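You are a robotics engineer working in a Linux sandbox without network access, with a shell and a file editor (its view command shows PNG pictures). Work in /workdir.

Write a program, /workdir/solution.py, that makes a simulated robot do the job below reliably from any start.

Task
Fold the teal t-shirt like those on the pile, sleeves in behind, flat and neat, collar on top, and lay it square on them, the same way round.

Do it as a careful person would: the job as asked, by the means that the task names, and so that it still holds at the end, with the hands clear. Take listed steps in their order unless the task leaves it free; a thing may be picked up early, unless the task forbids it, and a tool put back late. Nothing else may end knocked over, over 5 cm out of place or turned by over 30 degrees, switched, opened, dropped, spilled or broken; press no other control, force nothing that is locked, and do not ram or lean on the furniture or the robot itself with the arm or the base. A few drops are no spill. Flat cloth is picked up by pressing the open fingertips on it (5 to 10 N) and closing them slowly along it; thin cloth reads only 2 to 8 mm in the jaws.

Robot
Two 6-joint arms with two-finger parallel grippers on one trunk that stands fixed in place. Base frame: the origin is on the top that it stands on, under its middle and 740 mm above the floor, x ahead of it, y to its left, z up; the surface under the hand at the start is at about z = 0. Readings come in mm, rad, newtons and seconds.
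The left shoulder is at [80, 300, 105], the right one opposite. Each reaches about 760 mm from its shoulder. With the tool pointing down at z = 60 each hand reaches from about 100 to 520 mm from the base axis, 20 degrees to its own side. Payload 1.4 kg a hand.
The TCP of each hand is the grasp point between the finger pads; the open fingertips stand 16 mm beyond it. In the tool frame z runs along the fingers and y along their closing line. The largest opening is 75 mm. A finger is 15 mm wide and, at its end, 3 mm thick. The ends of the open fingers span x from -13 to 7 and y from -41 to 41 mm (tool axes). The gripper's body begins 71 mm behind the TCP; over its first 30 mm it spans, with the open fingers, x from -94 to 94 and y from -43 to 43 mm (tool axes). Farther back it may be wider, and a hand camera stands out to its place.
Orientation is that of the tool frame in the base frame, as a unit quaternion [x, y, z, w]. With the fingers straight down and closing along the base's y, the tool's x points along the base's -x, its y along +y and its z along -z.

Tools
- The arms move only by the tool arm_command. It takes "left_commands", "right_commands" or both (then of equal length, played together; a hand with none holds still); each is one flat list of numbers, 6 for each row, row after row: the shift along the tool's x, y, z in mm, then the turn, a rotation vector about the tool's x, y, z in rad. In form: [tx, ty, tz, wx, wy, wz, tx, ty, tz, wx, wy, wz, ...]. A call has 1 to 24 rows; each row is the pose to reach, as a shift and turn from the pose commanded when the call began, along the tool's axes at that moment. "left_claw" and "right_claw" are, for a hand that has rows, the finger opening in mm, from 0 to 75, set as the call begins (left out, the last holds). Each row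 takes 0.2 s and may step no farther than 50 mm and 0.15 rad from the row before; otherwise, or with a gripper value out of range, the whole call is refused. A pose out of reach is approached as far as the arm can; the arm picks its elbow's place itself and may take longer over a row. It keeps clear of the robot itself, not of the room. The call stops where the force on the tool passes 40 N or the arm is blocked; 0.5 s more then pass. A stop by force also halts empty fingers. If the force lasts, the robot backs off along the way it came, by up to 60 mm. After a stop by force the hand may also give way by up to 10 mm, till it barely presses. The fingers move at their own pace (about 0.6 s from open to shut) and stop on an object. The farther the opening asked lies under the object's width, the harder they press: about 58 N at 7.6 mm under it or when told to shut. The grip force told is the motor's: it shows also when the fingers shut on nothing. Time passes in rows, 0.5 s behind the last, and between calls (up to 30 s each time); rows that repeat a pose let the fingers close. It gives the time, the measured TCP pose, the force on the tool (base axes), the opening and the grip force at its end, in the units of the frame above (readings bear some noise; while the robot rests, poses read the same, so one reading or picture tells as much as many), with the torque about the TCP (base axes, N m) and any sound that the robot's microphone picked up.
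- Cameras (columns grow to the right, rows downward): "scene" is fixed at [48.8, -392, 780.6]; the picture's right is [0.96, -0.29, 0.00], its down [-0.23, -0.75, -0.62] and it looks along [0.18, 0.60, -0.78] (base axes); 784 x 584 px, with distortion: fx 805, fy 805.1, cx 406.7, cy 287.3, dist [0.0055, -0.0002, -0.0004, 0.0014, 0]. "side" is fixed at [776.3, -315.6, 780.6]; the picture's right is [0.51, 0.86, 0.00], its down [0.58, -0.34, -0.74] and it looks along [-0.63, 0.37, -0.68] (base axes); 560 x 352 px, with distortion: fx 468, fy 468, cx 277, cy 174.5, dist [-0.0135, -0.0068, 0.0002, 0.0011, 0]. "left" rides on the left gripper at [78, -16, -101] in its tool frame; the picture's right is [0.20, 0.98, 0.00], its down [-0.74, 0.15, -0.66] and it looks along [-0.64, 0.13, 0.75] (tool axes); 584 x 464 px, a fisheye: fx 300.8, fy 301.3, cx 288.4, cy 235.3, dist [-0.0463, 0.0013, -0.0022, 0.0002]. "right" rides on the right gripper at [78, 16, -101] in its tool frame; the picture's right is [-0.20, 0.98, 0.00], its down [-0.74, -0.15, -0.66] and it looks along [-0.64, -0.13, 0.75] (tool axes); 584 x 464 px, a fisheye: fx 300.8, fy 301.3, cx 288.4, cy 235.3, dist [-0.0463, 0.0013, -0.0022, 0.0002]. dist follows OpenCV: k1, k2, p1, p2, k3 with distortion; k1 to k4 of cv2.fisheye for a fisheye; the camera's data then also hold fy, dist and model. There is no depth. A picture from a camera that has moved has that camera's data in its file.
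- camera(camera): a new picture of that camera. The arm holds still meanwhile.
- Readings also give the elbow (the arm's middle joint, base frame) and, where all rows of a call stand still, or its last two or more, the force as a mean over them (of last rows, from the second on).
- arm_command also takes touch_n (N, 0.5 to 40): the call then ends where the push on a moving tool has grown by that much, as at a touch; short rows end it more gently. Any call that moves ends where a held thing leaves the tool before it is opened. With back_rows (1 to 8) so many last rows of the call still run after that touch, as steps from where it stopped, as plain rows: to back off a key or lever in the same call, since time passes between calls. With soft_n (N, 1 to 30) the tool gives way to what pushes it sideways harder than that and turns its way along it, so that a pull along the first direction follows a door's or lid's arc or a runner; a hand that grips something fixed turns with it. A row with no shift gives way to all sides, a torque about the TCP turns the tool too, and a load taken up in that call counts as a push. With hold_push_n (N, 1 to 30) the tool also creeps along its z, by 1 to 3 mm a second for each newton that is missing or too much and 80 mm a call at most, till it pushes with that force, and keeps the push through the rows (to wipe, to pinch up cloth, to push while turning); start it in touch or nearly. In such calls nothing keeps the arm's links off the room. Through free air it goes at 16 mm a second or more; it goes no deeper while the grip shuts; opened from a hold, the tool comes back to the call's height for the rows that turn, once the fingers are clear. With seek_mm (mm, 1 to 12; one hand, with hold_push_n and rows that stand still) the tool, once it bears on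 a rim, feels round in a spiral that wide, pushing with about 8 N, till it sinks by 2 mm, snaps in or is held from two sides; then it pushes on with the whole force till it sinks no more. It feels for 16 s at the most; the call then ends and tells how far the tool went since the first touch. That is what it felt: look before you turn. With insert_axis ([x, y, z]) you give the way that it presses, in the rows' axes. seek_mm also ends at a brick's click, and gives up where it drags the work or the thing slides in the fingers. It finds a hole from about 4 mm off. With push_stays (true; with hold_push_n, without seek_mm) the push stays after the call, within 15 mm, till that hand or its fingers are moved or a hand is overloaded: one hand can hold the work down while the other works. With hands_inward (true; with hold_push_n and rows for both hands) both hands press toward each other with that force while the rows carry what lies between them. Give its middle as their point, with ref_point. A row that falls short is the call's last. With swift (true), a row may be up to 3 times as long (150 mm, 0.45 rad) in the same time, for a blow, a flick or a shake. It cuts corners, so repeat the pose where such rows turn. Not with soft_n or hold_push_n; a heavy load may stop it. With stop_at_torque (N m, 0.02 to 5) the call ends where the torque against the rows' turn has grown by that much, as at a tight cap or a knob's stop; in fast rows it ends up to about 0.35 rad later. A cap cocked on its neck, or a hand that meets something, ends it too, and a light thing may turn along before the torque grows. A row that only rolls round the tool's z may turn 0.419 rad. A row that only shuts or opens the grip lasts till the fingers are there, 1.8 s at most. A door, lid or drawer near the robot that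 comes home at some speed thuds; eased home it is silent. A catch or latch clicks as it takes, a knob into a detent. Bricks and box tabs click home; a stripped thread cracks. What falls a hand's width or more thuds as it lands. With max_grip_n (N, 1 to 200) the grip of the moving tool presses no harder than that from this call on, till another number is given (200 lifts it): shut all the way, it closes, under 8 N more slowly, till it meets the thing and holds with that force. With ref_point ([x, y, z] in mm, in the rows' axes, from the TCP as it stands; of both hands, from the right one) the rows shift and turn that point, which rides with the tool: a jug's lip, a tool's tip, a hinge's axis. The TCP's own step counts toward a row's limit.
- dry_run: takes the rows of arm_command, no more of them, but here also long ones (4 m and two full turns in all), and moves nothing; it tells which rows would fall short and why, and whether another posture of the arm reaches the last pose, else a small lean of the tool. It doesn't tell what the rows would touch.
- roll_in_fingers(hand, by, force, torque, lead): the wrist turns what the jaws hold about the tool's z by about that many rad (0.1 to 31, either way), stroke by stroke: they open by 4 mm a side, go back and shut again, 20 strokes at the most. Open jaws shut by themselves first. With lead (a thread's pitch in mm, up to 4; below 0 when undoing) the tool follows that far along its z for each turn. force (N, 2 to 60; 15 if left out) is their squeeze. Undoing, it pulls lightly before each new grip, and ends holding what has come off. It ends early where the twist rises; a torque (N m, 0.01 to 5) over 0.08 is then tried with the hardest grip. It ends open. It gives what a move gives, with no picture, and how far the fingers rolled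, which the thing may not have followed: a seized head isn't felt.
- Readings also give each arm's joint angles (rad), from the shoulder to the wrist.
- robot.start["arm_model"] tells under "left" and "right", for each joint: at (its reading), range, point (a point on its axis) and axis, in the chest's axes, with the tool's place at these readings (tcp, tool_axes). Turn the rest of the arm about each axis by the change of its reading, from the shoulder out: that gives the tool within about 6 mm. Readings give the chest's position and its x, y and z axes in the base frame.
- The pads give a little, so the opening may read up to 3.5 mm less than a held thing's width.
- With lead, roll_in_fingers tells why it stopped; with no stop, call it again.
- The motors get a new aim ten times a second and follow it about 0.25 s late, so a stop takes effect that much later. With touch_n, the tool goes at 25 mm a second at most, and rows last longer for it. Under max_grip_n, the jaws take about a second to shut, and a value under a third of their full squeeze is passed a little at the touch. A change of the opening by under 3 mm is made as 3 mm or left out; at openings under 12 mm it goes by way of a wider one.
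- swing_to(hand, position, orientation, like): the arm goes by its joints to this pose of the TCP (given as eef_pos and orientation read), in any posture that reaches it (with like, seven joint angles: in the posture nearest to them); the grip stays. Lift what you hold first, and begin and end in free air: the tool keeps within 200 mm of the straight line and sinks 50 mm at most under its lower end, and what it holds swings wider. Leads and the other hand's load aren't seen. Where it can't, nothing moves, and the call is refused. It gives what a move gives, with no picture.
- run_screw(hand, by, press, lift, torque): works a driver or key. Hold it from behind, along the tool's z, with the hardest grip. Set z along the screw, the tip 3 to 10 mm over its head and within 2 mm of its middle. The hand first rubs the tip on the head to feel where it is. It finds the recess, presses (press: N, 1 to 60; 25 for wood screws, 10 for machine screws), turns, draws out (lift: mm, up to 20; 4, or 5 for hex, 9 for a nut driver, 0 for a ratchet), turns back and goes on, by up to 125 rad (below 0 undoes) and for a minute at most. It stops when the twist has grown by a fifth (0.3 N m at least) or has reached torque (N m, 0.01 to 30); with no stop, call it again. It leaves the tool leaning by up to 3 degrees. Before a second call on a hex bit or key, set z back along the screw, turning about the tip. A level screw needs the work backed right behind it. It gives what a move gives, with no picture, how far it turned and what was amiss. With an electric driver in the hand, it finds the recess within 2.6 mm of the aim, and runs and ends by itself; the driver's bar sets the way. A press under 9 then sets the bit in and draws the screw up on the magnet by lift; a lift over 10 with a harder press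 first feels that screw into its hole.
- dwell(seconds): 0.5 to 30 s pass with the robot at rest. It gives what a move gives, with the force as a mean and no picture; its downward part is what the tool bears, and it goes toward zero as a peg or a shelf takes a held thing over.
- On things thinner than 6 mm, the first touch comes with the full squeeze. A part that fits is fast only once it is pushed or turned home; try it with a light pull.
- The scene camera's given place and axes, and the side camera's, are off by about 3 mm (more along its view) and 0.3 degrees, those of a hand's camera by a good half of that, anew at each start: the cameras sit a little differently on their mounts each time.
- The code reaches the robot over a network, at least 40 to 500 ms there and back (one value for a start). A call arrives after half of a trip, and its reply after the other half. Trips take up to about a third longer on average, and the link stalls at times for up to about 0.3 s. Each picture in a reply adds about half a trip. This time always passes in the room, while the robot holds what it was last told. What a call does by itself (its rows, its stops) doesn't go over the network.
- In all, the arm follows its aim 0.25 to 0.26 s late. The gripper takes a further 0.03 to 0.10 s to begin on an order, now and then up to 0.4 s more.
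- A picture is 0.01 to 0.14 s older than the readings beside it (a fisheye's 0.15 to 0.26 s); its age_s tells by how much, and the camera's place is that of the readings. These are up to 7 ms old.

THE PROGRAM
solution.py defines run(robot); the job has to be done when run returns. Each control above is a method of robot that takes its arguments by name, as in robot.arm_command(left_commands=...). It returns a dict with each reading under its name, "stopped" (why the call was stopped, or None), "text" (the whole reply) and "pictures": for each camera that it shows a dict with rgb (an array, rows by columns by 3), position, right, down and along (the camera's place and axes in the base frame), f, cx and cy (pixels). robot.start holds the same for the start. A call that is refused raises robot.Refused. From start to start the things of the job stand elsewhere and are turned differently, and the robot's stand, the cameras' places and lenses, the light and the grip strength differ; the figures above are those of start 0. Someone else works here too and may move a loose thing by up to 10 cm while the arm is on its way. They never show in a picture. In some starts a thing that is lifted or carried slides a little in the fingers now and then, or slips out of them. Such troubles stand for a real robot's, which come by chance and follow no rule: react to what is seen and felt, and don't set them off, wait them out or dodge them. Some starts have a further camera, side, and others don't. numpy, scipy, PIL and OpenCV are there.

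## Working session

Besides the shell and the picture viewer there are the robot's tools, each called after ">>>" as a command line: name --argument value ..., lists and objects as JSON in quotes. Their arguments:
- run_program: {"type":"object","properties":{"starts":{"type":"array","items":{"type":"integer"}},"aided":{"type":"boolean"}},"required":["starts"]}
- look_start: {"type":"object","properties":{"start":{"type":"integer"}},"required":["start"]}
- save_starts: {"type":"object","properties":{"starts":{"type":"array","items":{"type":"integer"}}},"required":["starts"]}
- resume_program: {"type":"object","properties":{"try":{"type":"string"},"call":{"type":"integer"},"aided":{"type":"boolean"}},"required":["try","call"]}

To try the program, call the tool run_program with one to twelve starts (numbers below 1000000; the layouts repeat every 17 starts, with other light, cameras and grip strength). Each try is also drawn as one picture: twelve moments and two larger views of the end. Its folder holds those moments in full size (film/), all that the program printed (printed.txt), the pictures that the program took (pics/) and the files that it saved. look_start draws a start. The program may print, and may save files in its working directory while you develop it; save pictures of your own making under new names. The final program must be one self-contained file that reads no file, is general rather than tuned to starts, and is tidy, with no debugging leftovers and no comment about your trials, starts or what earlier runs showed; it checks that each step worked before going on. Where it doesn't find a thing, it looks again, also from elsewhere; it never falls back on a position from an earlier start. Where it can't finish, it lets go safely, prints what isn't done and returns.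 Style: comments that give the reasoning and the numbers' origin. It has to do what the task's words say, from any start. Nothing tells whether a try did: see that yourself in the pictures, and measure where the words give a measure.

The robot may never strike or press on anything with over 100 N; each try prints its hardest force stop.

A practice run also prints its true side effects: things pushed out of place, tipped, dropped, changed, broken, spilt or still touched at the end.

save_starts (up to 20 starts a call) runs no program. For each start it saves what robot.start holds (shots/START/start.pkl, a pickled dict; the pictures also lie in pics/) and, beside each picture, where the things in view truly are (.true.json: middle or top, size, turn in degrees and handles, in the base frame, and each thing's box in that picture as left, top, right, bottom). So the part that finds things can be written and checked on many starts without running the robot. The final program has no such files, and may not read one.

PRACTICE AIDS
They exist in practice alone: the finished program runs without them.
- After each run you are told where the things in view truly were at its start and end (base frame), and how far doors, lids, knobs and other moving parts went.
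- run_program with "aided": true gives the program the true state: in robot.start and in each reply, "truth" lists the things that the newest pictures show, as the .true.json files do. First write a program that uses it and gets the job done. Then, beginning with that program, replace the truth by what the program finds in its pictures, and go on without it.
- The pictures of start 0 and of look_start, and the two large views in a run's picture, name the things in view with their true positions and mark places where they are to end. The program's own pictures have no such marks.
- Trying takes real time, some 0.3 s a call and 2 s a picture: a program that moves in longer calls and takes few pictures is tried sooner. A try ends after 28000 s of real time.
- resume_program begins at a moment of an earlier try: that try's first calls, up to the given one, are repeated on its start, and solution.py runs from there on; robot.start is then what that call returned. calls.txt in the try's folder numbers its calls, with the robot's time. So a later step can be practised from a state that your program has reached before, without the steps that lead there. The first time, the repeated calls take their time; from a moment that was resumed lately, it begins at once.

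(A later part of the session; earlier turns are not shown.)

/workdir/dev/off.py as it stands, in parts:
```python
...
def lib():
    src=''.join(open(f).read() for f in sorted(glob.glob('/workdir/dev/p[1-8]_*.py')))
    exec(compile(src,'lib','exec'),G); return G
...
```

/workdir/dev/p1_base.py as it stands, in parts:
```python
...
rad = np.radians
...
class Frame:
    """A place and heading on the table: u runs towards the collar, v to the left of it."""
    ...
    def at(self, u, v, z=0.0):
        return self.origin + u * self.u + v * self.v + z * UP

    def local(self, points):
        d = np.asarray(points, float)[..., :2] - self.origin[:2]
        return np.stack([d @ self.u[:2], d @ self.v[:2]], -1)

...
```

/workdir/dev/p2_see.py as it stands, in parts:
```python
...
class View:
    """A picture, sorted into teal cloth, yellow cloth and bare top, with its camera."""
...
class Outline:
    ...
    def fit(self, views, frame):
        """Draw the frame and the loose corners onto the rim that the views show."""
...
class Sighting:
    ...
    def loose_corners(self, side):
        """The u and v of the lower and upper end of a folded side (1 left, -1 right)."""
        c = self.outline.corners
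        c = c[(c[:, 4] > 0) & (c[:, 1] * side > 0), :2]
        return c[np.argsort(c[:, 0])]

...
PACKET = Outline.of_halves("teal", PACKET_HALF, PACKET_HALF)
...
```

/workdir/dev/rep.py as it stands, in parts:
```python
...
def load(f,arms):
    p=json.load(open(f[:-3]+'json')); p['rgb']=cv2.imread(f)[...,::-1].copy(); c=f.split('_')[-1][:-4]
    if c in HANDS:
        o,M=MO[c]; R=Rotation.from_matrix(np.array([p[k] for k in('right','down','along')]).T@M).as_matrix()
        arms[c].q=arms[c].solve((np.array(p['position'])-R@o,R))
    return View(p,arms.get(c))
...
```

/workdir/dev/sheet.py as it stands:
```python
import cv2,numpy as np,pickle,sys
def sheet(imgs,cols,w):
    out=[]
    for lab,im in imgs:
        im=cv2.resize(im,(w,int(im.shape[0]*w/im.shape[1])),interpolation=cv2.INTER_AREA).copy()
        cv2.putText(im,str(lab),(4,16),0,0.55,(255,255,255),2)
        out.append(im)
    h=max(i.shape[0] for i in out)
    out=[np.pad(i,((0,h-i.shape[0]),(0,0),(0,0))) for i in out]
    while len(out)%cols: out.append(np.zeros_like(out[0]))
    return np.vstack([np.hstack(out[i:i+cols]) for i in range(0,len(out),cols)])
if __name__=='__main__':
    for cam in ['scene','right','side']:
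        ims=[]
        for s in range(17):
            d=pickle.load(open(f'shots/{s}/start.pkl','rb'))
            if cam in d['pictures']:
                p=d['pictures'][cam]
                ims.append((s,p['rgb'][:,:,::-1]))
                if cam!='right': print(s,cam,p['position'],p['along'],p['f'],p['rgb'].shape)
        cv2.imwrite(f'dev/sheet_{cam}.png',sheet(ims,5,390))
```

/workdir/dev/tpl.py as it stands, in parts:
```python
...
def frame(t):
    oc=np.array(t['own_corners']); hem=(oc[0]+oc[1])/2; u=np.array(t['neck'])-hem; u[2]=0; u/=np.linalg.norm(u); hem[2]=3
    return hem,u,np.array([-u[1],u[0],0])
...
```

```bash
cd /workdir/dev; N=4 COLS=8 python3 pk.py 055
```

```text
22440 L0 strip ['-64', '-88', '63', '86']
     [85 -95 | 70 -85 top 82 neck -13]  L70 [87 -95 | 70 -85 top 82 neck -13]  R70 [87 -96 | 69 -85 top 82 neck -13]
22444 L4 strip ['-68', '-87', '68', '86']
     [103 -83 | 69 -77 top 85 neck 9]  R70 [102 -83 | 71 -74 top 85 neck 7]
22445 L5 strip ['-64', '-86', '65', '86']
     [88 -84 | 71 -76 top 82 neck -4]  R70 [92 -86 | 72 -77 top 82 neck -4]  L70 [88 -87 | 70 -77 top 81 neck -4]
22447 L7 strip ['68', '85', '-68', '-89']
     [90 -87 | 75 -80 top 80 neck 0]  R70 [90 -87 | 76 -79 top 80 neck 0]  L70 [91 -87 | 75 -79 top 79 neck 1]
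22448 L8 strip ['-68', '-86', '66', '80']
     [94 -77 | 90 -60 top 80 neck 10]  R70 [98 -78 | 91 -64 top 79 neck 9]  R67 [94 -79 | 92 -61 top 79 neck 7]  L70 [91 -80 | 88 -63 top 78 neck 7]
22450 L10 strip ['-68', '-82', '69', '88']
     [94 -82 | 89 -65 top 79 neck 1]  R70 [91 -85 | 90 -65 top 77 neck -1]  L70 [94 -82 | 88 -63 top 77 neck -1]
22452 L12 strip ['-65', '-82', '65', '90']
     [81 -86 | 80 -89 top 79 neck -10]  L70 [82 -85 | 79 -87 top 77 neck -9]  R70 [81 -87 | 80 -89 top 77 neck -10]  L67 [82 -86 | 79 -88 top 76 neck -9]
22453 L13 strip ['-65', '-81', '66', '94']
     [102 -83 | 68 -89 top 80 neck -5]  R70 [101 -83 | 69 -90 top 80 neck -6]
22454 L14 strip ['-67', '-90', '70', '89']
     [95 -85 | 76 -83 top 87 neck 2]  R70 [97 -84 | 78 -82 top 87 neck 2]  L70 [97 -85 | 77 -84 top 86 neck 2]
22455 L15 strip ['-65', '-89', '69', '87'] cut short: None ['left hand out of reach, approached as far as the arm can: row 3 (row 3: the arm wo
     [98 -84 | 86 -72 top 81 neck -1]  R70 [98 -83 | 87 -72 top 81 neck -1]
22457 L0 strip ['-69', '-89', '69', '94']
     [93 -88 | 71 -97 top 83 neck -21]  R70 [72 -101 | 68 -97 top 82 neck -40]  L70 [81 -95 | 70 -98 top 80 neck -38]  L67 [83 -95 | 70 -98 top 79 neck -37]
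22469 L12 strip ['-68', '-81', '67', '89']
     [82 -92 | 76 -84 top 80 neck -24]  L70 [89 -88 | 74 -86 top 77 neck -19]  R70 [88 -88 | 74 -85 top 77 neck -20]
```

View /workdir/dev/v.png

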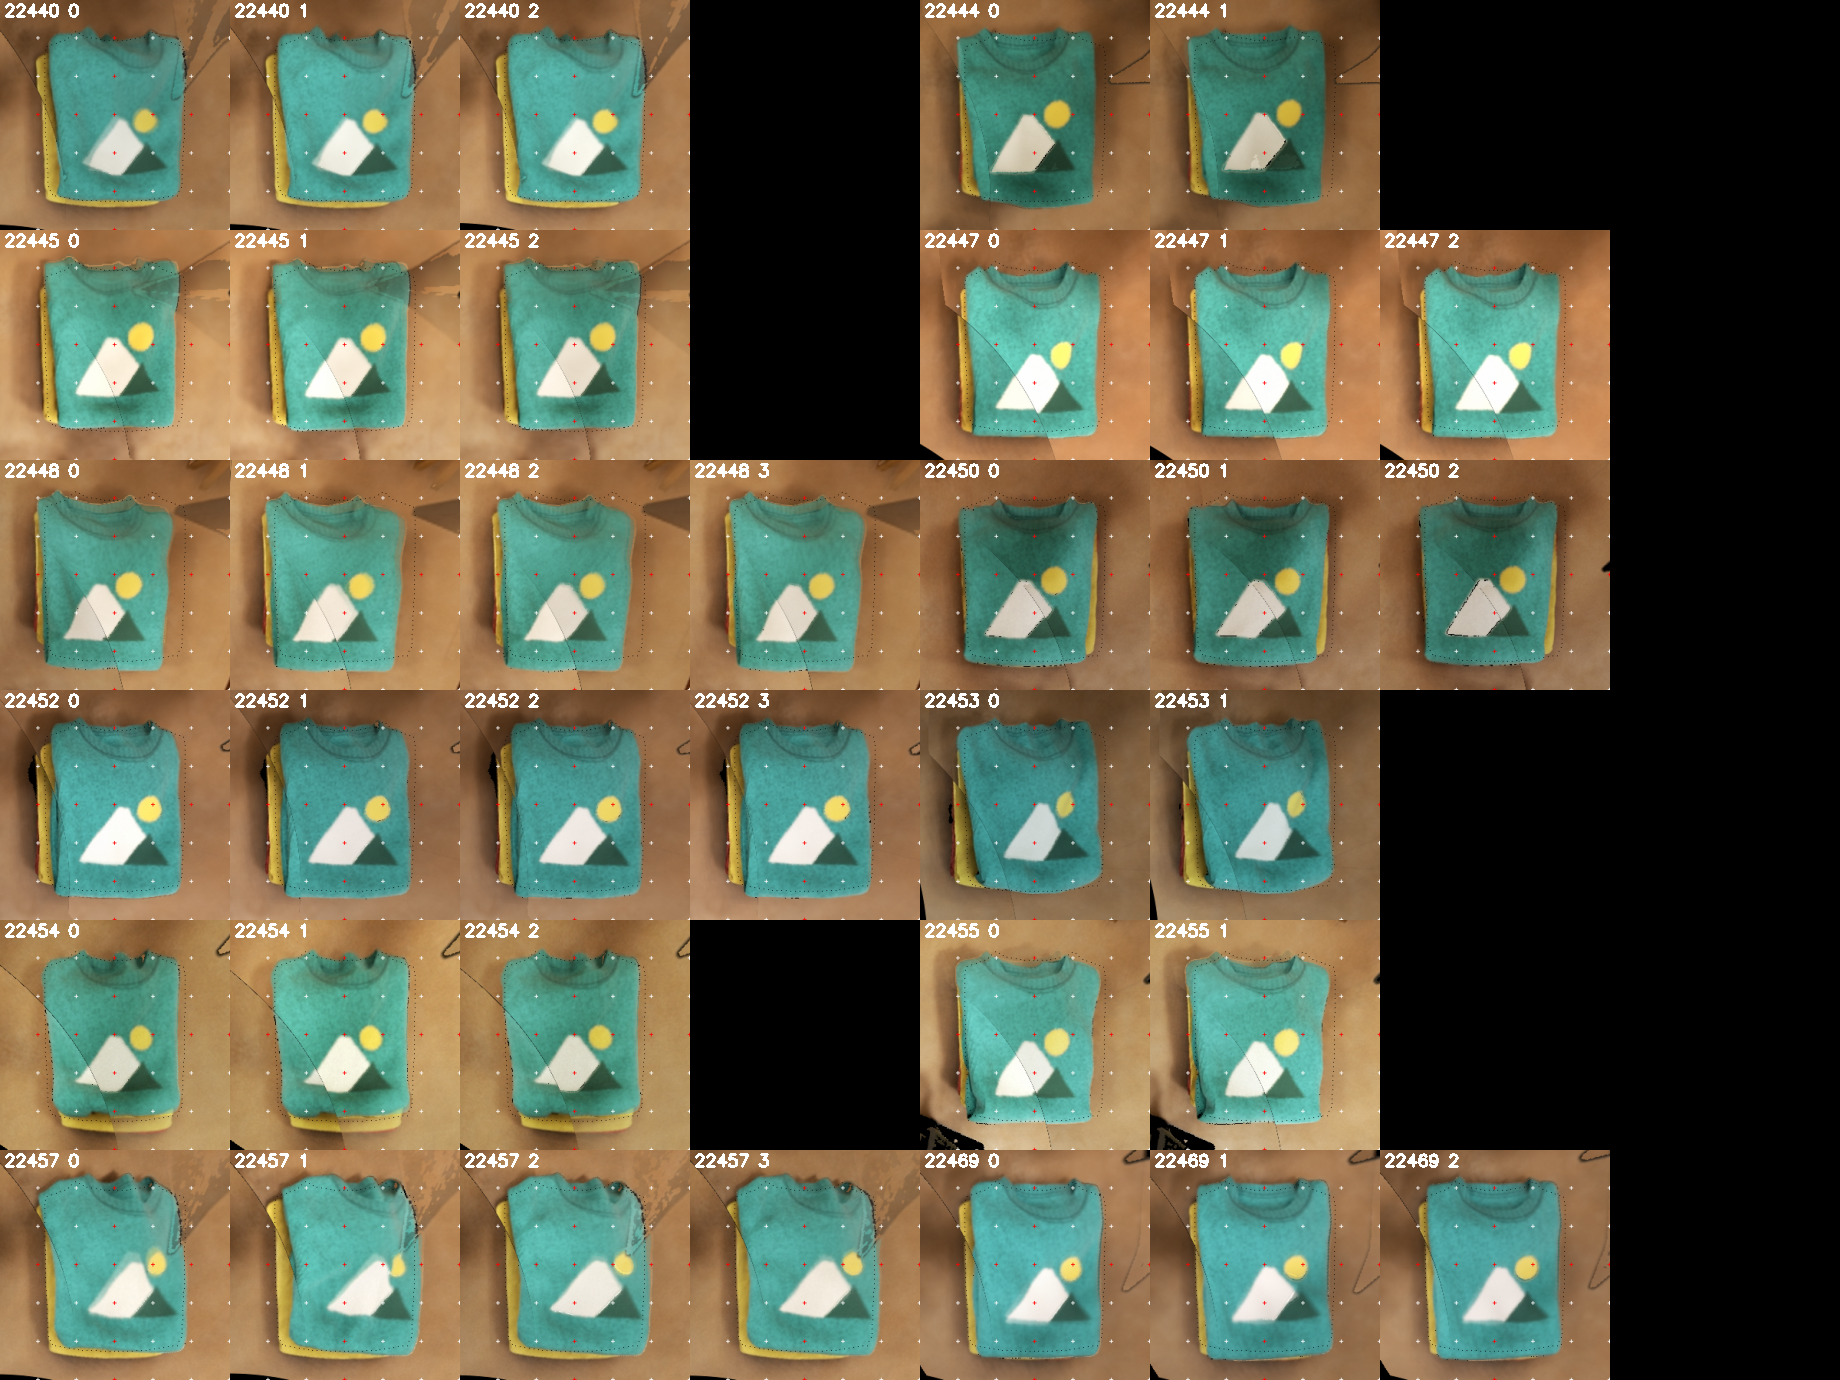

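```bash
cd /workdir/dev; cat > t43.py <<'E'
import glob,re,numpy as np
R=[]
num=lambda s:list(map(float,re.findall(r'-?\d+\.?\d*',s)))
for d in sorted(glob.glob('/workdir/runs/0[3456]*_start*')):
    if d.split('/')[-1]<'037': continue
    try: L=[re.sub(r'\s+',' ',l).strip() for l in open(d+'/log.txt')]
    except: continue
    sv=[l for l in L if re.match(r'survey \[-?1, -?1\]',l)]
    res=[(i,l) for i,l in enumerate(L) if l.startswith('RESULT') or l.startswith('PACKET 0')]
    if not sv or not res: continue
    s=list(map(int,re.findall(r'-?\d+(?=\.)',sv[-1].split('[array')[1])))
    i,l=res[0]
    own=[x for x in L[:i+2] if x.startswith('own')][-1]
    if 'None' not in own: continue
    neck=num(own.split('neck')[1])[:2]; top=num(own.split('top')[1])[0]; c=num(own.split('None')[1]); pile=num(own.split('pile')[1])[:2]
    g=[x for x in L if x.startswith('grip')][-1]; gn=num(g)
    x=num(l); lo,hi=(x[1],x[3]) if l.startswith('RES') else (x[3],x[4])
    hov=[x for x in L if x.startswith('hov ')][-1]
    n=int(d.split('start')[1])
    R.append((int(d.split('/')[-1][:3]),n%17,np.sign(s[1]),gn[0],gn[1],abs(s[1]),abs(s[3]),neck[1],c[1],(lo+hi)/2,hi-lo,top,neck[0],c[0],pile[0],pile[1]))
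R=np.array(R); np.save('t43.npy',R); np.set_printoptions(linewidth=200,suppress=True,precision=1)
print('L n first flip pitch w1 w2 neck centre shouldermid width top necku centreu pileu pilev | rel')
for l in range(17):
    for f in (-1,1):
        r=R[(R[:,1]==l)&(R[:,2]==f)]
        if len(r): print(l,len(r),r[:,2:].mean(0),'| %.1f +- %.1f'%((r[:,7]-r[:,8]).mean(),(r[:,7]-r[:,8]).std()))
rel=R[:,7]-R[:,8]
X=np.c_[np.ones(len(R)),R[:,2],R[:,3],R[:,3]*R[:,4],R[:,2]*(R[:,6]-R[:,5])/2]
b=np.linalg.lstsq(X,rel,rcond=None)[0]; print('1 first flip flip*pitch asym',b,(rel-X@b).std(),rel.std())
print(np.sort(rel))
E
python3 t43.py
```

```text
L n first flip pitch w1 w2 neck centre shouldermid width top necku centreu pileu pilev | rel
0 22 [ -1.   -1.    7.9  89.3  90.6 -14.4  -1.4  -0.6 184.   84.  106.9  -5.   -2.8   3.5] | -13.0 +- 10.4
1 2 [ -1.    1.    6.   94.5  84.    9.    1.   11.2 181.3  82.5 104.  -10.   -1.   -2.5] | 8.0 +- 5.0
2 1 [ -1.   -1.    0.   95.   91.    7.   -2.    4.  204.9  79.   93.  -16.   -4.    1. ] | 9.0 +- 0.0
3 1 [ -1.   -1.    0.   94.   90.   -1.   -2.   -3.8 192.4  81.  112.   -8.   -1.   -2. ] | 1.0 +- 0.0
4 2 [ -1.   -1.    0.   87.5  84.5  -3.    1.    1.  180.   83.5 107.  -11.    0.5   0.5] | -4.0 +- 10.0
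5 4 [ -1.    1.    1.5  89.2  87.2 -11.2  -1.   -1.5 181.2  83.5 114.   -4.2  -1.   -1. ] | -10.2 +- 12.1
6 1 [ -1.   -1.    0.   85.   85.    3.   -1.   -0.3 188.6  79.  104.  -10.    0.    5. ] | 4.0 +- 0.0
7 3 [ -1.   -1.   18.   91.7  88.    0.   -6.3  -1.6 202.4  83.3 102.7  -5.   -1.    2.3] | 6.3 +- 14.7
7 3 [  1.   -1.    2.   88.3  86.3   2.    3.    4.9 181.1  80.   99.  -14.3  -2.3   3.7] | -1.0 +- 4.1
8 2 [ -1.   -1.    0.   86.   84.   -3.5   2.5   2.2 167.5  83.   99.  -15.5   2.5  -1.5] | -6.0 +- 10.0
10 5 [ -1.    1.    0.   88.   89.2   0.4   4.8   7.3 182.8  84.6 115.8  -2.4   1.6  -3. ] | -4.4 +- 11.8
11 2 [ -1.   -1.    0.   86.   89.   -2.   -1.5   0.7 187.6  80.  108.5  -9.    1.5   2.5] | -0.5 +- 10.5
12 16 [ -1.   -1.    8.6  85.4  91.1 -14.8  -3.2  -1.8 180.3  83.2 109.6  -9.4  -3.1   2.8] | -11.6 +- 9.7
12 3 [  1.   -1.    6.   85.   82.7  -5.3  -0.7   1.5 184.6  83.  102.  -11.7  -2.3   1.7] | -4.7 +- 1.2
13 11 [ -1.   -1.   13.1  88.1  88.5  -4.    2.1   5.5 182.1  81.6 108.3  -8.4  -2.5   2.8] | -6.1 +- 6.8
14 5 [ -1.    1.    6.   94.   90.8  -0.8   3.    3.9 188.1  84.8 108.4  -3.2  -1.    2. ] | -3.8 +- 2.8
15 4 [ -1.   -1.  -10.5  90.   84.2   4.5   2.8   5.8 180.5  81.2 108.2  -7.8   2.5   0.5] | 1.8 +- 4.3
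16 2 [ -1.   -1.   -6.   86.   90.  -22.5  -1.5  -8.  184.3  80.  102.5  -8.5   1.    5.5] | -21.0 +- 4.0
1 first flip flip*pitch asym [-3.6  3.1  0.3  0.   1.7] 9.837997540528427 11.022477636897342
[-43. -31. -30. -29. -29. -25. -25. -25. -23. -22. -20. -18. -17. -17. -17. -17. -16. -16. -16. -16. -15. -15. -14. -14. -14. -13. -11. -11. -10. -10.  -9.  -9.  -9.  -9.  -8.  -8.  -8.  -7.  -7.
  -7.  -7.  -6.  -6.  -6.  -6.  -6.  -6.  -5.  -5.  -5.  -5.  -4.  -4.  -4.  -4.  -4.  -4.  -3.  -3.  -3.  -3.  -2.  -2.  -2.  -2.  -1.  -1.  -1.   0.   1.   1.   1.   1.   2.   2.   3.   3.   4.
   4.   4.   5.   6.   8.   8.   9.  10.  12.  13.  27.]
```

```bash
cd /workdir/dev; cat > t44.py <<'E'
import glob,re,numpy as np,cv2,os,sys
from sheet import sheet
R=[];D=[]
num=lambda s:list(map(float,re.findall(r'-?\d+\.?\d*',s)))
for d in sorted(glob.glob('/workdir/runs/0[3456]*_start*')):
    if d.split('/')[-1]<os.environ.get('FROM','042'): continue
    try: L=[re.sub(r'\s+',' ',l).strip() for l in open(d+'/log.txt')]
    except: continue
    sv=[l for l in L if re.match(r'survey \[-?1, -?1\]',l)]
    res=[(i,l) for i,l in enumerate(L) if l.startswith('RESULT') or l.startswith('PACKET 0')]
    if not sv or not res: continue
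    s=list(map(int,re.findall(r'-?\d+(?=\.)',sv[-1].split('[array')[1])))
    i,l=res[0]
    own=[x for x in L[:i+2] if x.startswith('own')][-1]
    if 'None' not in own: continue
    neck=num(own.split('neck')[1])[:2]; top=num(own.split('top')[1])[0]; c=num(own.split('None')[1])
    g=[x for x in L if x.startswith('grip')][-1]; gn=num(g)
    x=num(l); lo,hi=(x[1],x[3]) if l.startswith('RES') else (x[3],x[4])
    hov=[x for x in L if x.startswith('hov ')][-1]; hn=num(hov.split('neck')[1])[:2]; hc=num(hov.split('None')[1]); oc=np.array(num(hov.split('z')[0])).reshape(4,2)
    shut=num([x for x in L if x.startswith('shut')][-1])
    f=d+'/end0.png' if os.path.exists(d+'/end0.png') else d+'/end.png'
    R.append((neck[1]-(lo+hi)/2,neck[1],(lo+hi)/2,np.sign(s[1]),gn[0],gn[1],abs(s[1]),abs(s[3]),hn[1],(s[1]+s[3])/2,(s[0]+s[2])/2,hc[1],top,hi-lo,shut[3],oc[2,1],oc[3,1])); D.append((d,f,neck))
R=np.array(R); np.set_printoptions(linewidth=200,suppress=True,precision=1)
print('rel neck mid first flip pitch w1 w2 hovneck stripmid hemmid hovcentre top w gap sleeveR sleeveL')
I=[]
o=np.argsort(R[:,0])
for i in list(o[:12])+list(o[-6:]):
    print(D[i][0].split('/')[-1],int(D[i][0].split('start')[1])%17,R[i])
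    im=cv2.imread(D[i][1]); u,v=D[i][2]; cv2.circle(im,(int(150-v),int(150-u)),3,(0,0,255),-1); I.append((D[i][0].split('start')[1],im))
print(R.mean(0)); print(R.std(0)); print(np.corrcoef(R.T)[0].round(2)*100)
cv2.imwrite('v.png',sheet(I,6,300))
E
python3 t44.py
```

```text
rel neck mid first flip pitch w1 w2 hovneck stripmid hemmid hovcentre top w gap sleeveR sleeveL
053_start22100 0 [-28.5 -26.    2.5  -1.   -1.    6.   86.   91.   -7.    2.5  -0.5   2.   91.  171.    8.3  54.  -44. ]
042_start1049 12 [-25.2 -36.  -10.8  -1.   -1.   24.   89.   95.  -11.    3.    1.   -1.   87.  180.2   5.2  68.  -42. ]
055_start22457 0 [-23.5 -21.    2.5  -1.   -1.    6.   89.   94.  -11.    2.5   0.    0.   83.  181.    7.9  39.  -16. ]
055_start22469 12 [-19.  -24.   -5.   -1.   -1.    6.   81.   89.  -16.    4.   -0.5  -2.   80.  174.    6.7  47.  -52. ]
043_start1138 16 [-18.6 -30.  -11.4  -1.   -1.   -6.   85.   90.   -4.    2.5   0.   -0.   80.  185.7   6.4  69.  -45. ]
054_start22282 12 [-18.5 -21.   -2.5  -1.   -1.    6.   83.   96.   -7.    6.5   0.5   4.   84.  173.    8.   38.  -40. ]
054_start22270 0 [-17.5 -17.    0.5  -1.   -1.    6.   87.   86.   -3.   -0.5  -1.    0.   82.  175.    8.1  73.  -33. ]
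055_start22453 13 [-14.5  -5.    9.5  -1.   -1.   12.   81.   94.   -3.    6.5   0.5   6.   80.  185.    6.5   9.  -38. ]
054_start22316 12 [-14.   -7.    7.   -1.   -1.    6.   82.   94.   -7.    6.    1.5   3.   85.  168.    5.9  53.  -33. ]
054_start22321 0 [-14.  -19.   -5.   -1.   -1.    6.   90.   89.   -5.   -0.5   1.5  -2.   76.  178.    7.3  69.  -49. ]
042_start1100 12 [-13.1 -11.    2.1  -1.   -1.   30.   81.   88.   -8.    3.5   0.    2.   80.  180.7   7.   36.  -46. ]
054_start22283 13 [-13.  -11.    2.   -1.   -1.   12.   91.   86.   -1.   -2.5   1.   -1.   84.  184.    6.2   9.  -58. ]
053_start22124 7 [  1.    9.    8.    1.   -1.    0.   89.   87.    3.    1.   -0.5   1.   81.  188.    6.7  46.  -65. ]
055_start22448 8 [  1.5  10.    8.5  -1.   -1.    0.   86.   80.    4.   -3.   -1.    2.   80.  171.    8.1  51.  -40. ]
043_start1137 15 [  2.4   7.    4.6  -1.   -1.    0.   89.   80.    8.   -4.5   1.    4.   80.  165.8   8.   72.  -38. ]
043_start1132 10 [  2.9  14.   11.1  -1.    1.    0.   92.   84.    3.   -4.   -0.5  -4.   86.  177.8   7.   25.  -62. ]
043_start1128 6 [  3.3   3.   -0.3  -1.   -1.    0.   85.   85.   -4.    0.    0.5   0.   79.  188.6   7.2  74.  -32. ]
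042_start1084 13 [  6.8  13.    6.2  -1.   -1.    6.   91.   86.    2.   -2.5   1.    2.   77.  179.7   7.8  76.  -45. ]
[ -7.8  -6.6   1.1  -0.8  -0.7   6.7  86.7  87.5  -3.3   0.6   0.2   0.5  82.  179.    7.3  53.5 -45.4]
[ 7.1 10.7  6.   0.6  0.7  8.5  3.5  3.5  5.2  2.6  0.8  3.   3.3  7.   0.8 21.9 12.4]
[100.  85.  35.  14.  28. -24.  20. -58.  57. -52.   4.  -2. -14.   9.   5.  18. -16.]
```

View /workdir/dev/v.png

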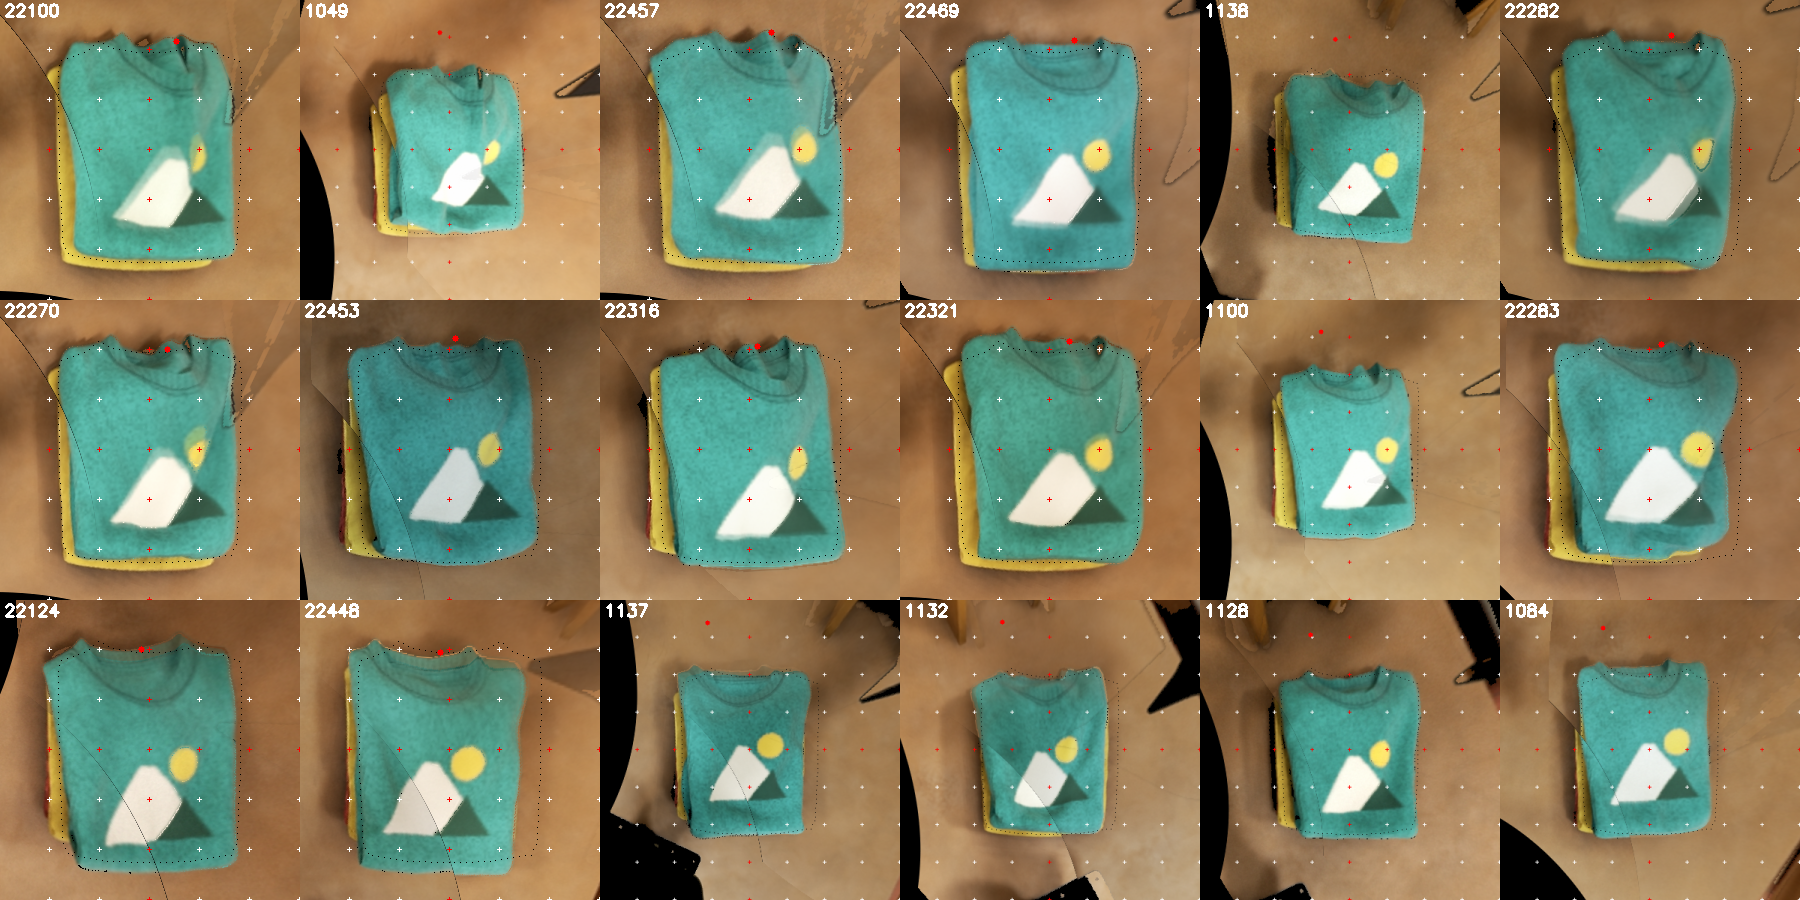

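```bash
cd /workdir/dev; cat > t45.py <<'E'
import glob,re,numpy as np,cv2,os,sys
from sheet import sheet
R=[];D=[]
num=lambda s:list(map(float,re.findall(r'-?\d+\.?\d*',s)))
for d in sorted(glob.glob('/workdir/runs/0[3456]*_start*')):
    if d.split('/')[-1]<os.environ.get('FROM','042'): continue
    try: L=[re.sub(r'\s+',' ',l).strip() for l in open(d+'/log.txt')]
    except: continue
    sv=[l for l in L if re.match(r'survey \[-?1, -?1\]',l)]; s1=[l for l in L if re.match(r'survey \[-?1\]',l)]
    sd=[num(l) for l in L if l.startswith('side')]
    if not sv or len(sd)!=2: continue
    s=np.abs(num(sv[-1].split('[array')[1])); a=np.abs(num(s1[0].split('[array')[1]))
    pl=[l for l in L if l.startswith('plan True')]
    sh=[l for l in L if l.startswith('shut')]
    f=sd[0][0]
    p1=num(pl[0]); p2=num(pl[1])
    R.append((int(d.split('start')[1])%17,f,sd[0][1],f*sd[0][2],f*sd[0][3],a[0],a[1],s[0],s[1],sd[1][4],sd[1][5],s[2],s[3],p1[6],p1[13],p2[6],p2[13]))
R=np.array(R); np.set_printoptions(linewidth=200,suppress=True,precision=1)
print('L n first along out turn | hem1 sh1 (after 1) hem1 sh1 (after 2) | pinch2 hem sh | hem2 sh2 | leans')
for l in range(17):
    r=R[R[:,0]==l]
    if len(r): print(l,len(r),r[:,1:].mean(0),r[:,[6,8,12]].std(0))
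print(R.mean(0)); print(R.std(0))
for name,y,X in (('sh1',R[:,8],R[:,[2,3,4]]),('hem1',R[:,7],R[:,[2,3,4]]),('sh1 2 vs 1',R[:,8],R[:,[6]]),('sh2',R[:,12],R[:,[10,8]]),('hem2',R[:,11],R[:,[9,7]]),('sum',R[:,12]+R[:,8],R[:,[10,6]])):
    X=np.c_[np.ones(len(X)),X-X.mean(0)]; b=np.linalg.lstsq(X,y,rcond=None)[0]; print(name,(b*100).round(),y.std().round(1),(y-X@b).std().round(1))
I=[]
for n in sys.argv[1:]:
    d=glob.glob('/workdir/runs/0*_start'+n)[0]
    for k in 'a0','a1':
        im=cv2.imread(d+'/%s.png'%k); I.append((n+k,im[20:320,130:430]))
if I: cv2.imwrite('v.png',sheet(I,6,300))
E
python3 t45.py 22469 22457 1049 22100 22282 22270 22448 1137 1084
```

```text
Traceback (most recent call last):
  File "/workdir/dev/t45.py", line 17, in <module>
    R.append((int(d.split('start')[1])%17,f,sd[0][1],f*sd[0][2],f*sd[0][3],a[0],a[1],s[0],s[1],sd[1][4],sd[1][5],s[2],s[3],p1[6],p1[13],p2[6],p2[13]))
                                                                                                                                 ~~^^^^
IndexError: list index out of range
```

View /workdir/dev/v.png

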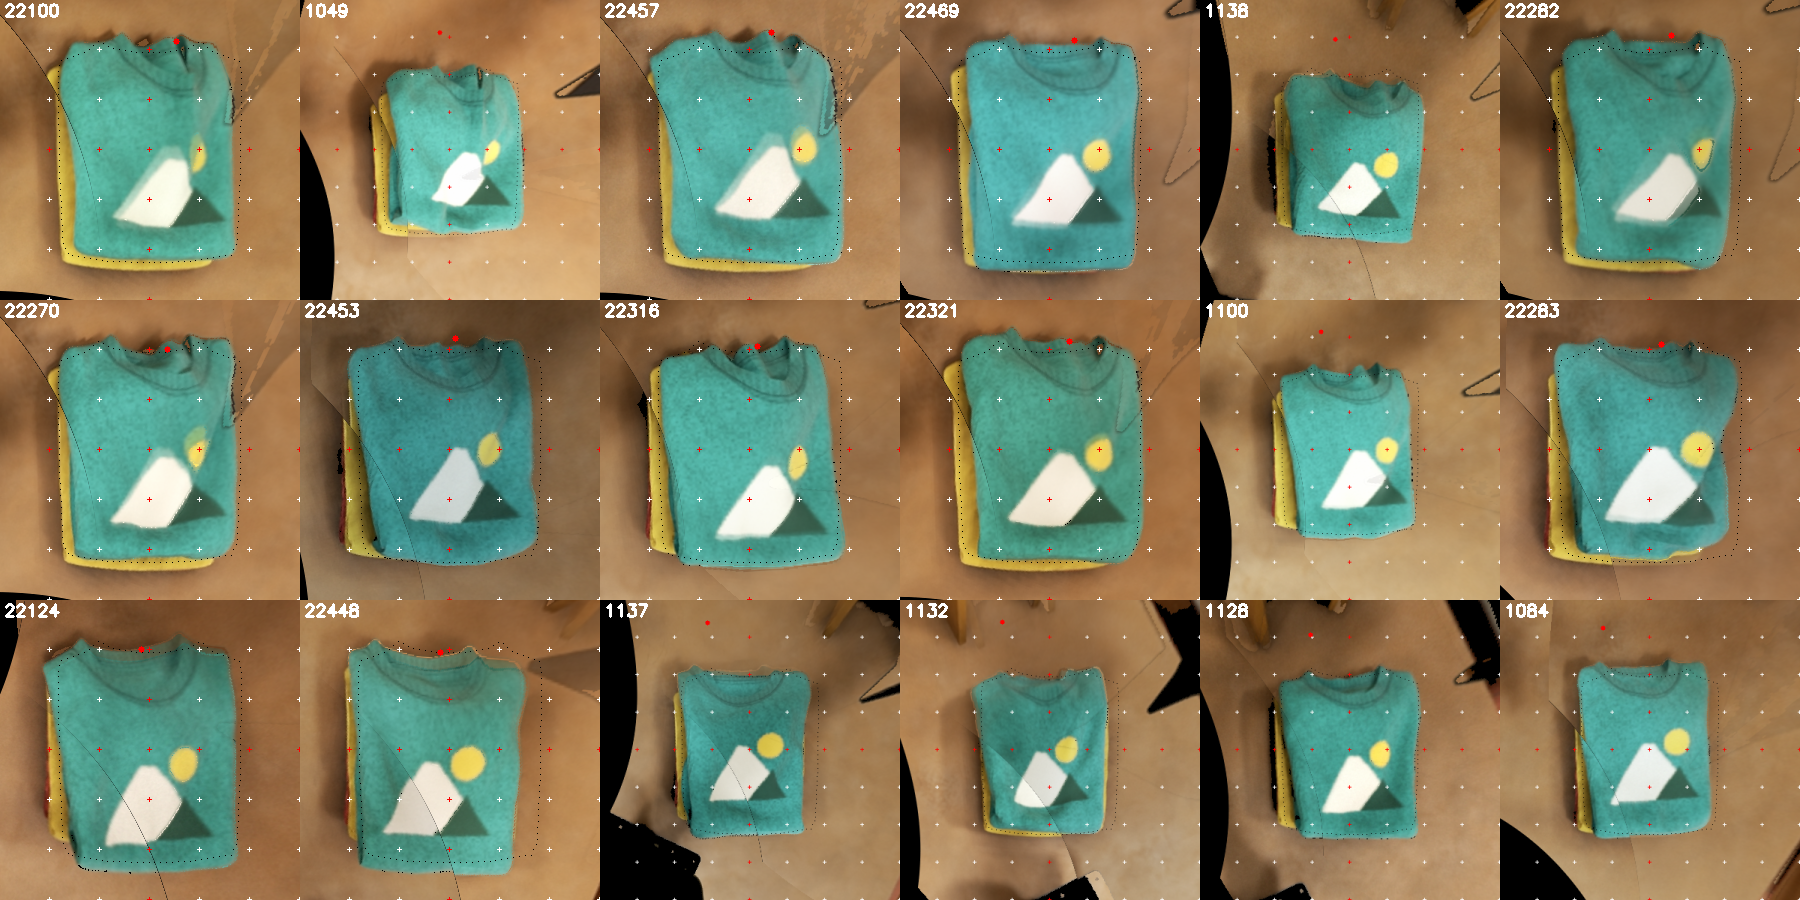

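```bash
cd /workdir/dev; sed -i 's/p1\[6\],p1\[13\],p2\[6\],p2\[13\]/p1[5],p1[11],p2[5],p2[11]/' t45.py; python3 t45.py 22469 22457 1049 22100 22282 22270 22448 1137 1084
```

```text
L n first along out turn | hem1 sh1 (after 1) hem1 sh1 (after 2) | pinch2 hem sh | hem2 sh2 | leans
0 15 [-1.   0.  14.  -0.3 58.7 84.  66.3 87.5 76.7 90.1 66.6 88.6  9.3 10.   0.7  0. ] [3.1 1.9 2.8]
1 1 [ -1.   0.  60.  -5.  71. 100.  71.  95.  68.  80.  74.  85.   0.  20.  10.  20.] [0. 0. 0.]
4 2 [-1.   0.  30.  -5.  66.5 79.5 67.5 87.5 71.3 93.  66.5 84.5  0.  36.   0.  20. ] [2.5 0.5 1.5]
5 2 [ -1.    0.  150.    0.   65.   89.   67.5  86.   72.5  86.8  68.   86.5  10.   36.    0.   36. ] [1.  0.  0.5]
6 1 [-1.   0.   0.   0.  53.  81.  70.  85.  80.5 92.  71.  85.   0.  44.   0.  10. ] [0. 0. 0.]
7 5 [ 0.2  0.  48.  -7.  66.  84.  69.2 87.6 72.  89.2 69.2 86.8  0.   4.   0.   0. ] [8.2 2.3 3. ]
8 2 [ -1.    0.  105.  -12.5  76.5  86.   67.   86.   65.5  88.5  65.5  84.   15.   40.   10.   24. ] [5. 0. 4.]
10 3 [-1.   0.   0.   0.  53.  84.7 67.  87.  79.2 89.7 66.3 85.3  0.  36.   0.  10. ] [0.5 4.1 1.9]
11 1 [-1.   0.  30.   0.  67.  84.  66.  82.  70.9 90.3 65.  87.  10.  44.   0.  20. ] [0. 0. 0.]
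12 14 [-0.6  0.  12.9  1.1 57.9 82.1 66.4 84.4 77.3 91.3 66.9 88.6 10.   0.  12.1  0. ] [5.8 3.8 4.4]
13 8 [ -1.    0.  135.   -8.8  66.5  79.6  66.   87.1  71.9  92.5  67.1  88.1   0.   20.    0.    0. ] [5.2 4.6 3.1]
14 2 [ -1.    0.  120.   -5.   63.5  92.5  67.5  91.   73.7  84.2  69.5  88.    0.   28.    0.   36. ] [2.5 1.  1. ]
15 1 [ -1.   90.  150.  -20.   60.   90.   60.   89.   75.9  86.1  62.   80.   10.   44.   20.   44. ] [0. 0. 0.]
16 2 [ -1.    0.  150.   -5.   65.   86.   67.5  86.   72.6  88.6  66.   90.   10.   20.    5.   36. ] [1. 1. 0.]
[ 7.9 -0.8  1.5 51.9 -3.  61.6 83.8 66.8 86.7 74.8 90.1 67.1 87.6  6.3 15.4  4.1  7.3]
[ 5.5  0.6 11.6 58.4  5.2  7.1  5.8  3.1  3.5  4.5  3.6  2.9  3.6  5.2 14.1  6.4 12.9]
sh1 [8668.    0.    0.  -12.] 3.5 3.5
hem1 [6680.   -8.    0.   -3.] 3.1 2.9
sh1 2 vs 1 [8668.   23.] 3.5 3.3
sh2 [8758.   56.    9.] 3.6 3.0
hem2 [6714.    0.   82.] 2.9 1.5
sum [17425.   -10.   -16.] 4.7 4.6
```

View /workdir/dev/v.png

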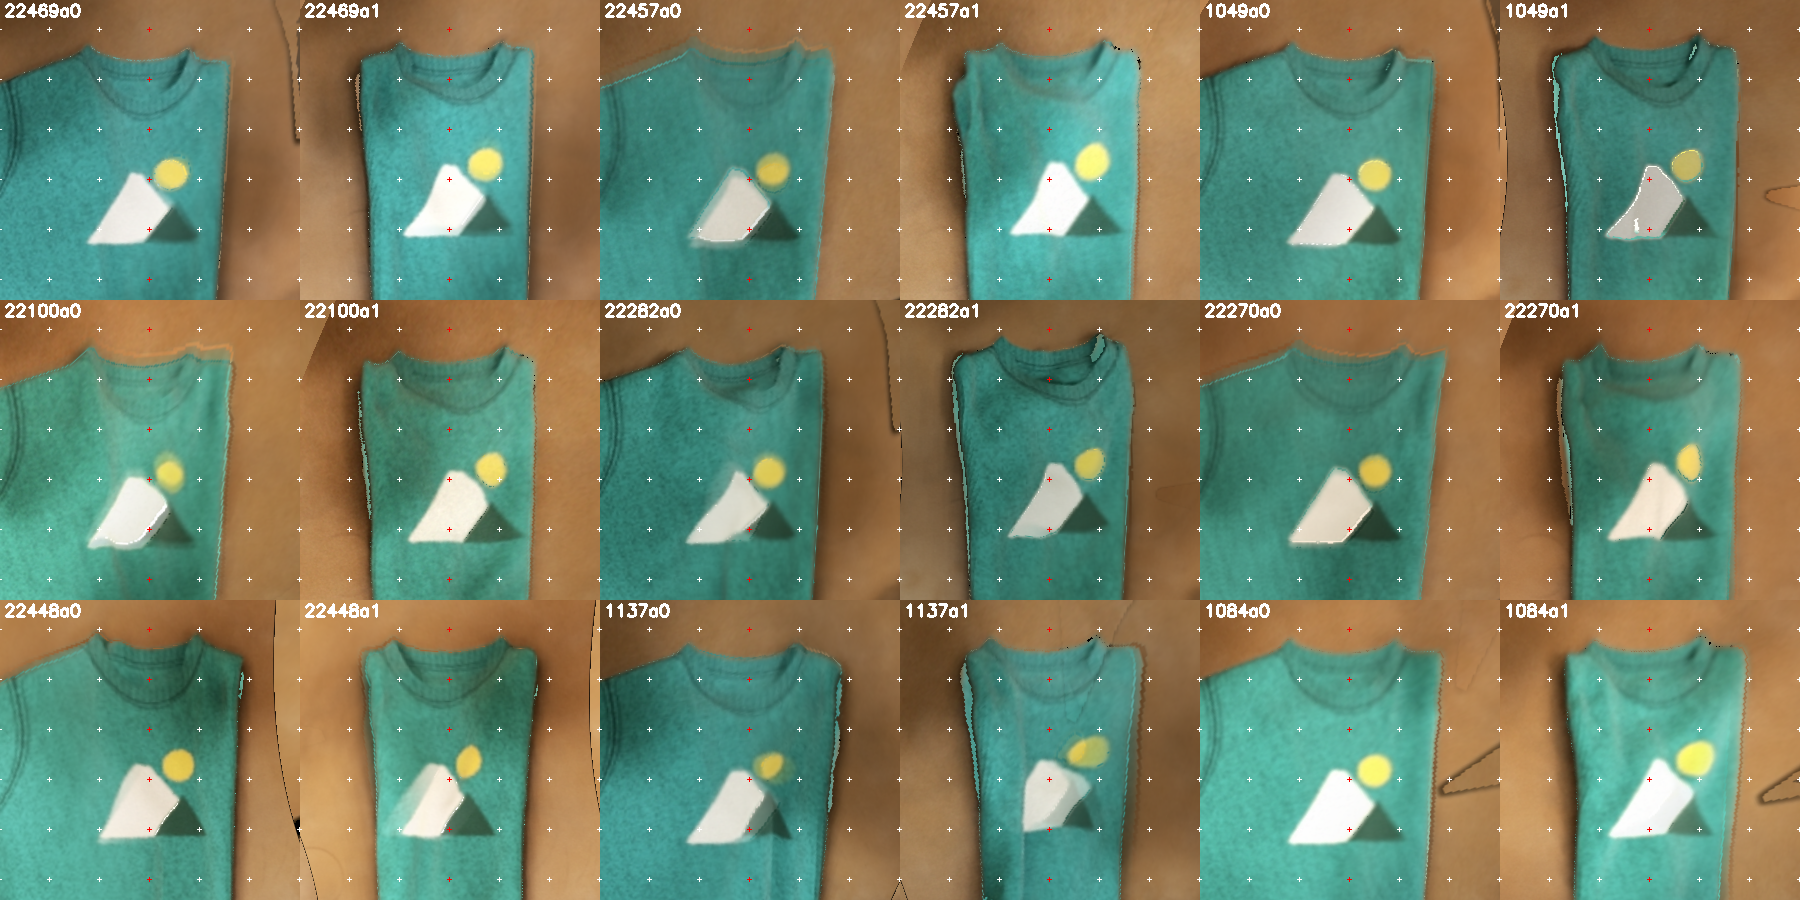

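```bash
cd /workdir/dev; cat off.py; cat > t46.py <<'E'
# how well does the packet's fit find the neck?
from off import *
import os,re
globals().update(lib())
num=lambda s:list(map(float,re.findall(r'-?\d+\.?\d*',s)))
def views(f):
    V=[]
    for p,c in pickle.load(open(f,'rb')):
        v=View(p); v.place,v.axes=c; V.append(v)
    return V
R=[]
for d in sorted(glob.glob('/workdir/runs/05[3-9]_start*')):
    L=[re.sub(r'\s+',' ',l).strip() for l in open(d+'/log.txt')]
    x=num([l for l in L if l.startswith('pile')][-1]); pile=Frame(x[:2],rad(x[2]))
    for i,l in enumerate(L):
        if l.startswith('PACKET'):
            k=int(l.split()[1]); neck=num(L[i-1].split('neck')[1])[:2]
            seen=PACKET.fit(views(d+'/end%d.pkl'%k),pile)
            c=pile.local(seen.frame.at(104,0))[1]
            e=[pile.local(seen.frame.at(*seen.loose_corners(s)[1]))[1] for s in (1,-1)]
            R.append((k,neck[1],c,np.mean(e)))
R=np.array(R); np.set_printoptions(linewidth=200,suppress=True,precision=1)
r=R[R[:,0]==0]; print(r[np.argsort(r[:,1]-r[:,3])][:,1:].T)
for r in (r,R):
    a,b=r[:,1]-r[:,3],r[:,2]-r[:,3]; print(len(r),np.polyfit(b,a,1),np.corrcoef(a,b)[0,1],(a-b).mean(),(a-b).std())
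E
python3 t46.py
```

```text
# offline helper: loads the library and a saved start
import pickle,glob,sys,numpy as np,time
G={}
def lib():
    src=''.join(open(f).read() for f in sorted(glob.glob('/workdir/dev/p[1-8]_*.py')))
    exec(compile(src,'lib','exec'),G); return G
class Fake:
    def __init__(s,n): s.start=pickle.load(open(f'/workdir/shots/{n}/start.pkl','rb'))
LAY={0:((152,-191),50,(498,-328),55),1:((112,108),-7,(381,-321),-17),2:((130,75),1,(316,-400),28),3:((122,62),-6.5,(309,-384),7),4:((178,28),15,(348,-330),24),5:((160,151),-11.5,(295,-350),-8),6:((107,-126),18,(261,-517),-26),7:((226,-108),57,(423,-302),74),8:((165,82),2,(352,-386),22),9:((156,14),18,(365,-392),-10),10:((108,-17),11.5,(287,-400),-28),11:((160,0),17,(299,-408),14),12:((151,-200),56,(421,-280),66),13:((161,-45),40,(475,-335),77),14:((174,164),-20,(318,-377),-8),15:((159,132),-19,(271,-352),25),16:((156,22),-12,(338,-437),5)}
[[-26.  -21.  -24.  -21.  -17.  -19.   -5.   -7.  -17.  -11.    3.  -18.  -10.  -15.  -11.  -13.  -13.   -1.  -10.  -15.   -4.    1.   -8.    1.   -3.    2.   -5.   -2.    2.   13.    0.    5.
    9.   -1.    9.   10. ]
 [ -0.4   4.7  -3.9  -7.8  -1.1  -8.   -0.5  -0.9  -5.5  -1.3   8.1  -8.8  -3.  -10.5  -0.9  -5.4  -9.2   9.3   0.2  -8.6   0.4   5.   -1.6   3.6  -0.9   4.1   1.5   7.7  -1.8  12.7   9.4   4.6
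   10.9  -5.4   8.8   9.5]
 [  2.3   2.8  -5.1  -2.7   0.6  -4.7   9.1   6.6  -3.9   1.9  13.9  -7.2   0.6  -4.8  -1.   -4.1  -4.5   7.2  -2.4  -8.7   1.9   6.5  -2.6   5.5   1.5   6.4  -1.1   1.3   5.   15.9   1.9   6.6
    9.7  -0.8   7.5   8.4]]
36 [ 0.5 -7.9] 0.2587477286949921 -7.137807464396626 6.828245250216986
145 [-0.1 -8.1] -0.05508173558942407 -6.0208629522131085 10.510171910756263
```

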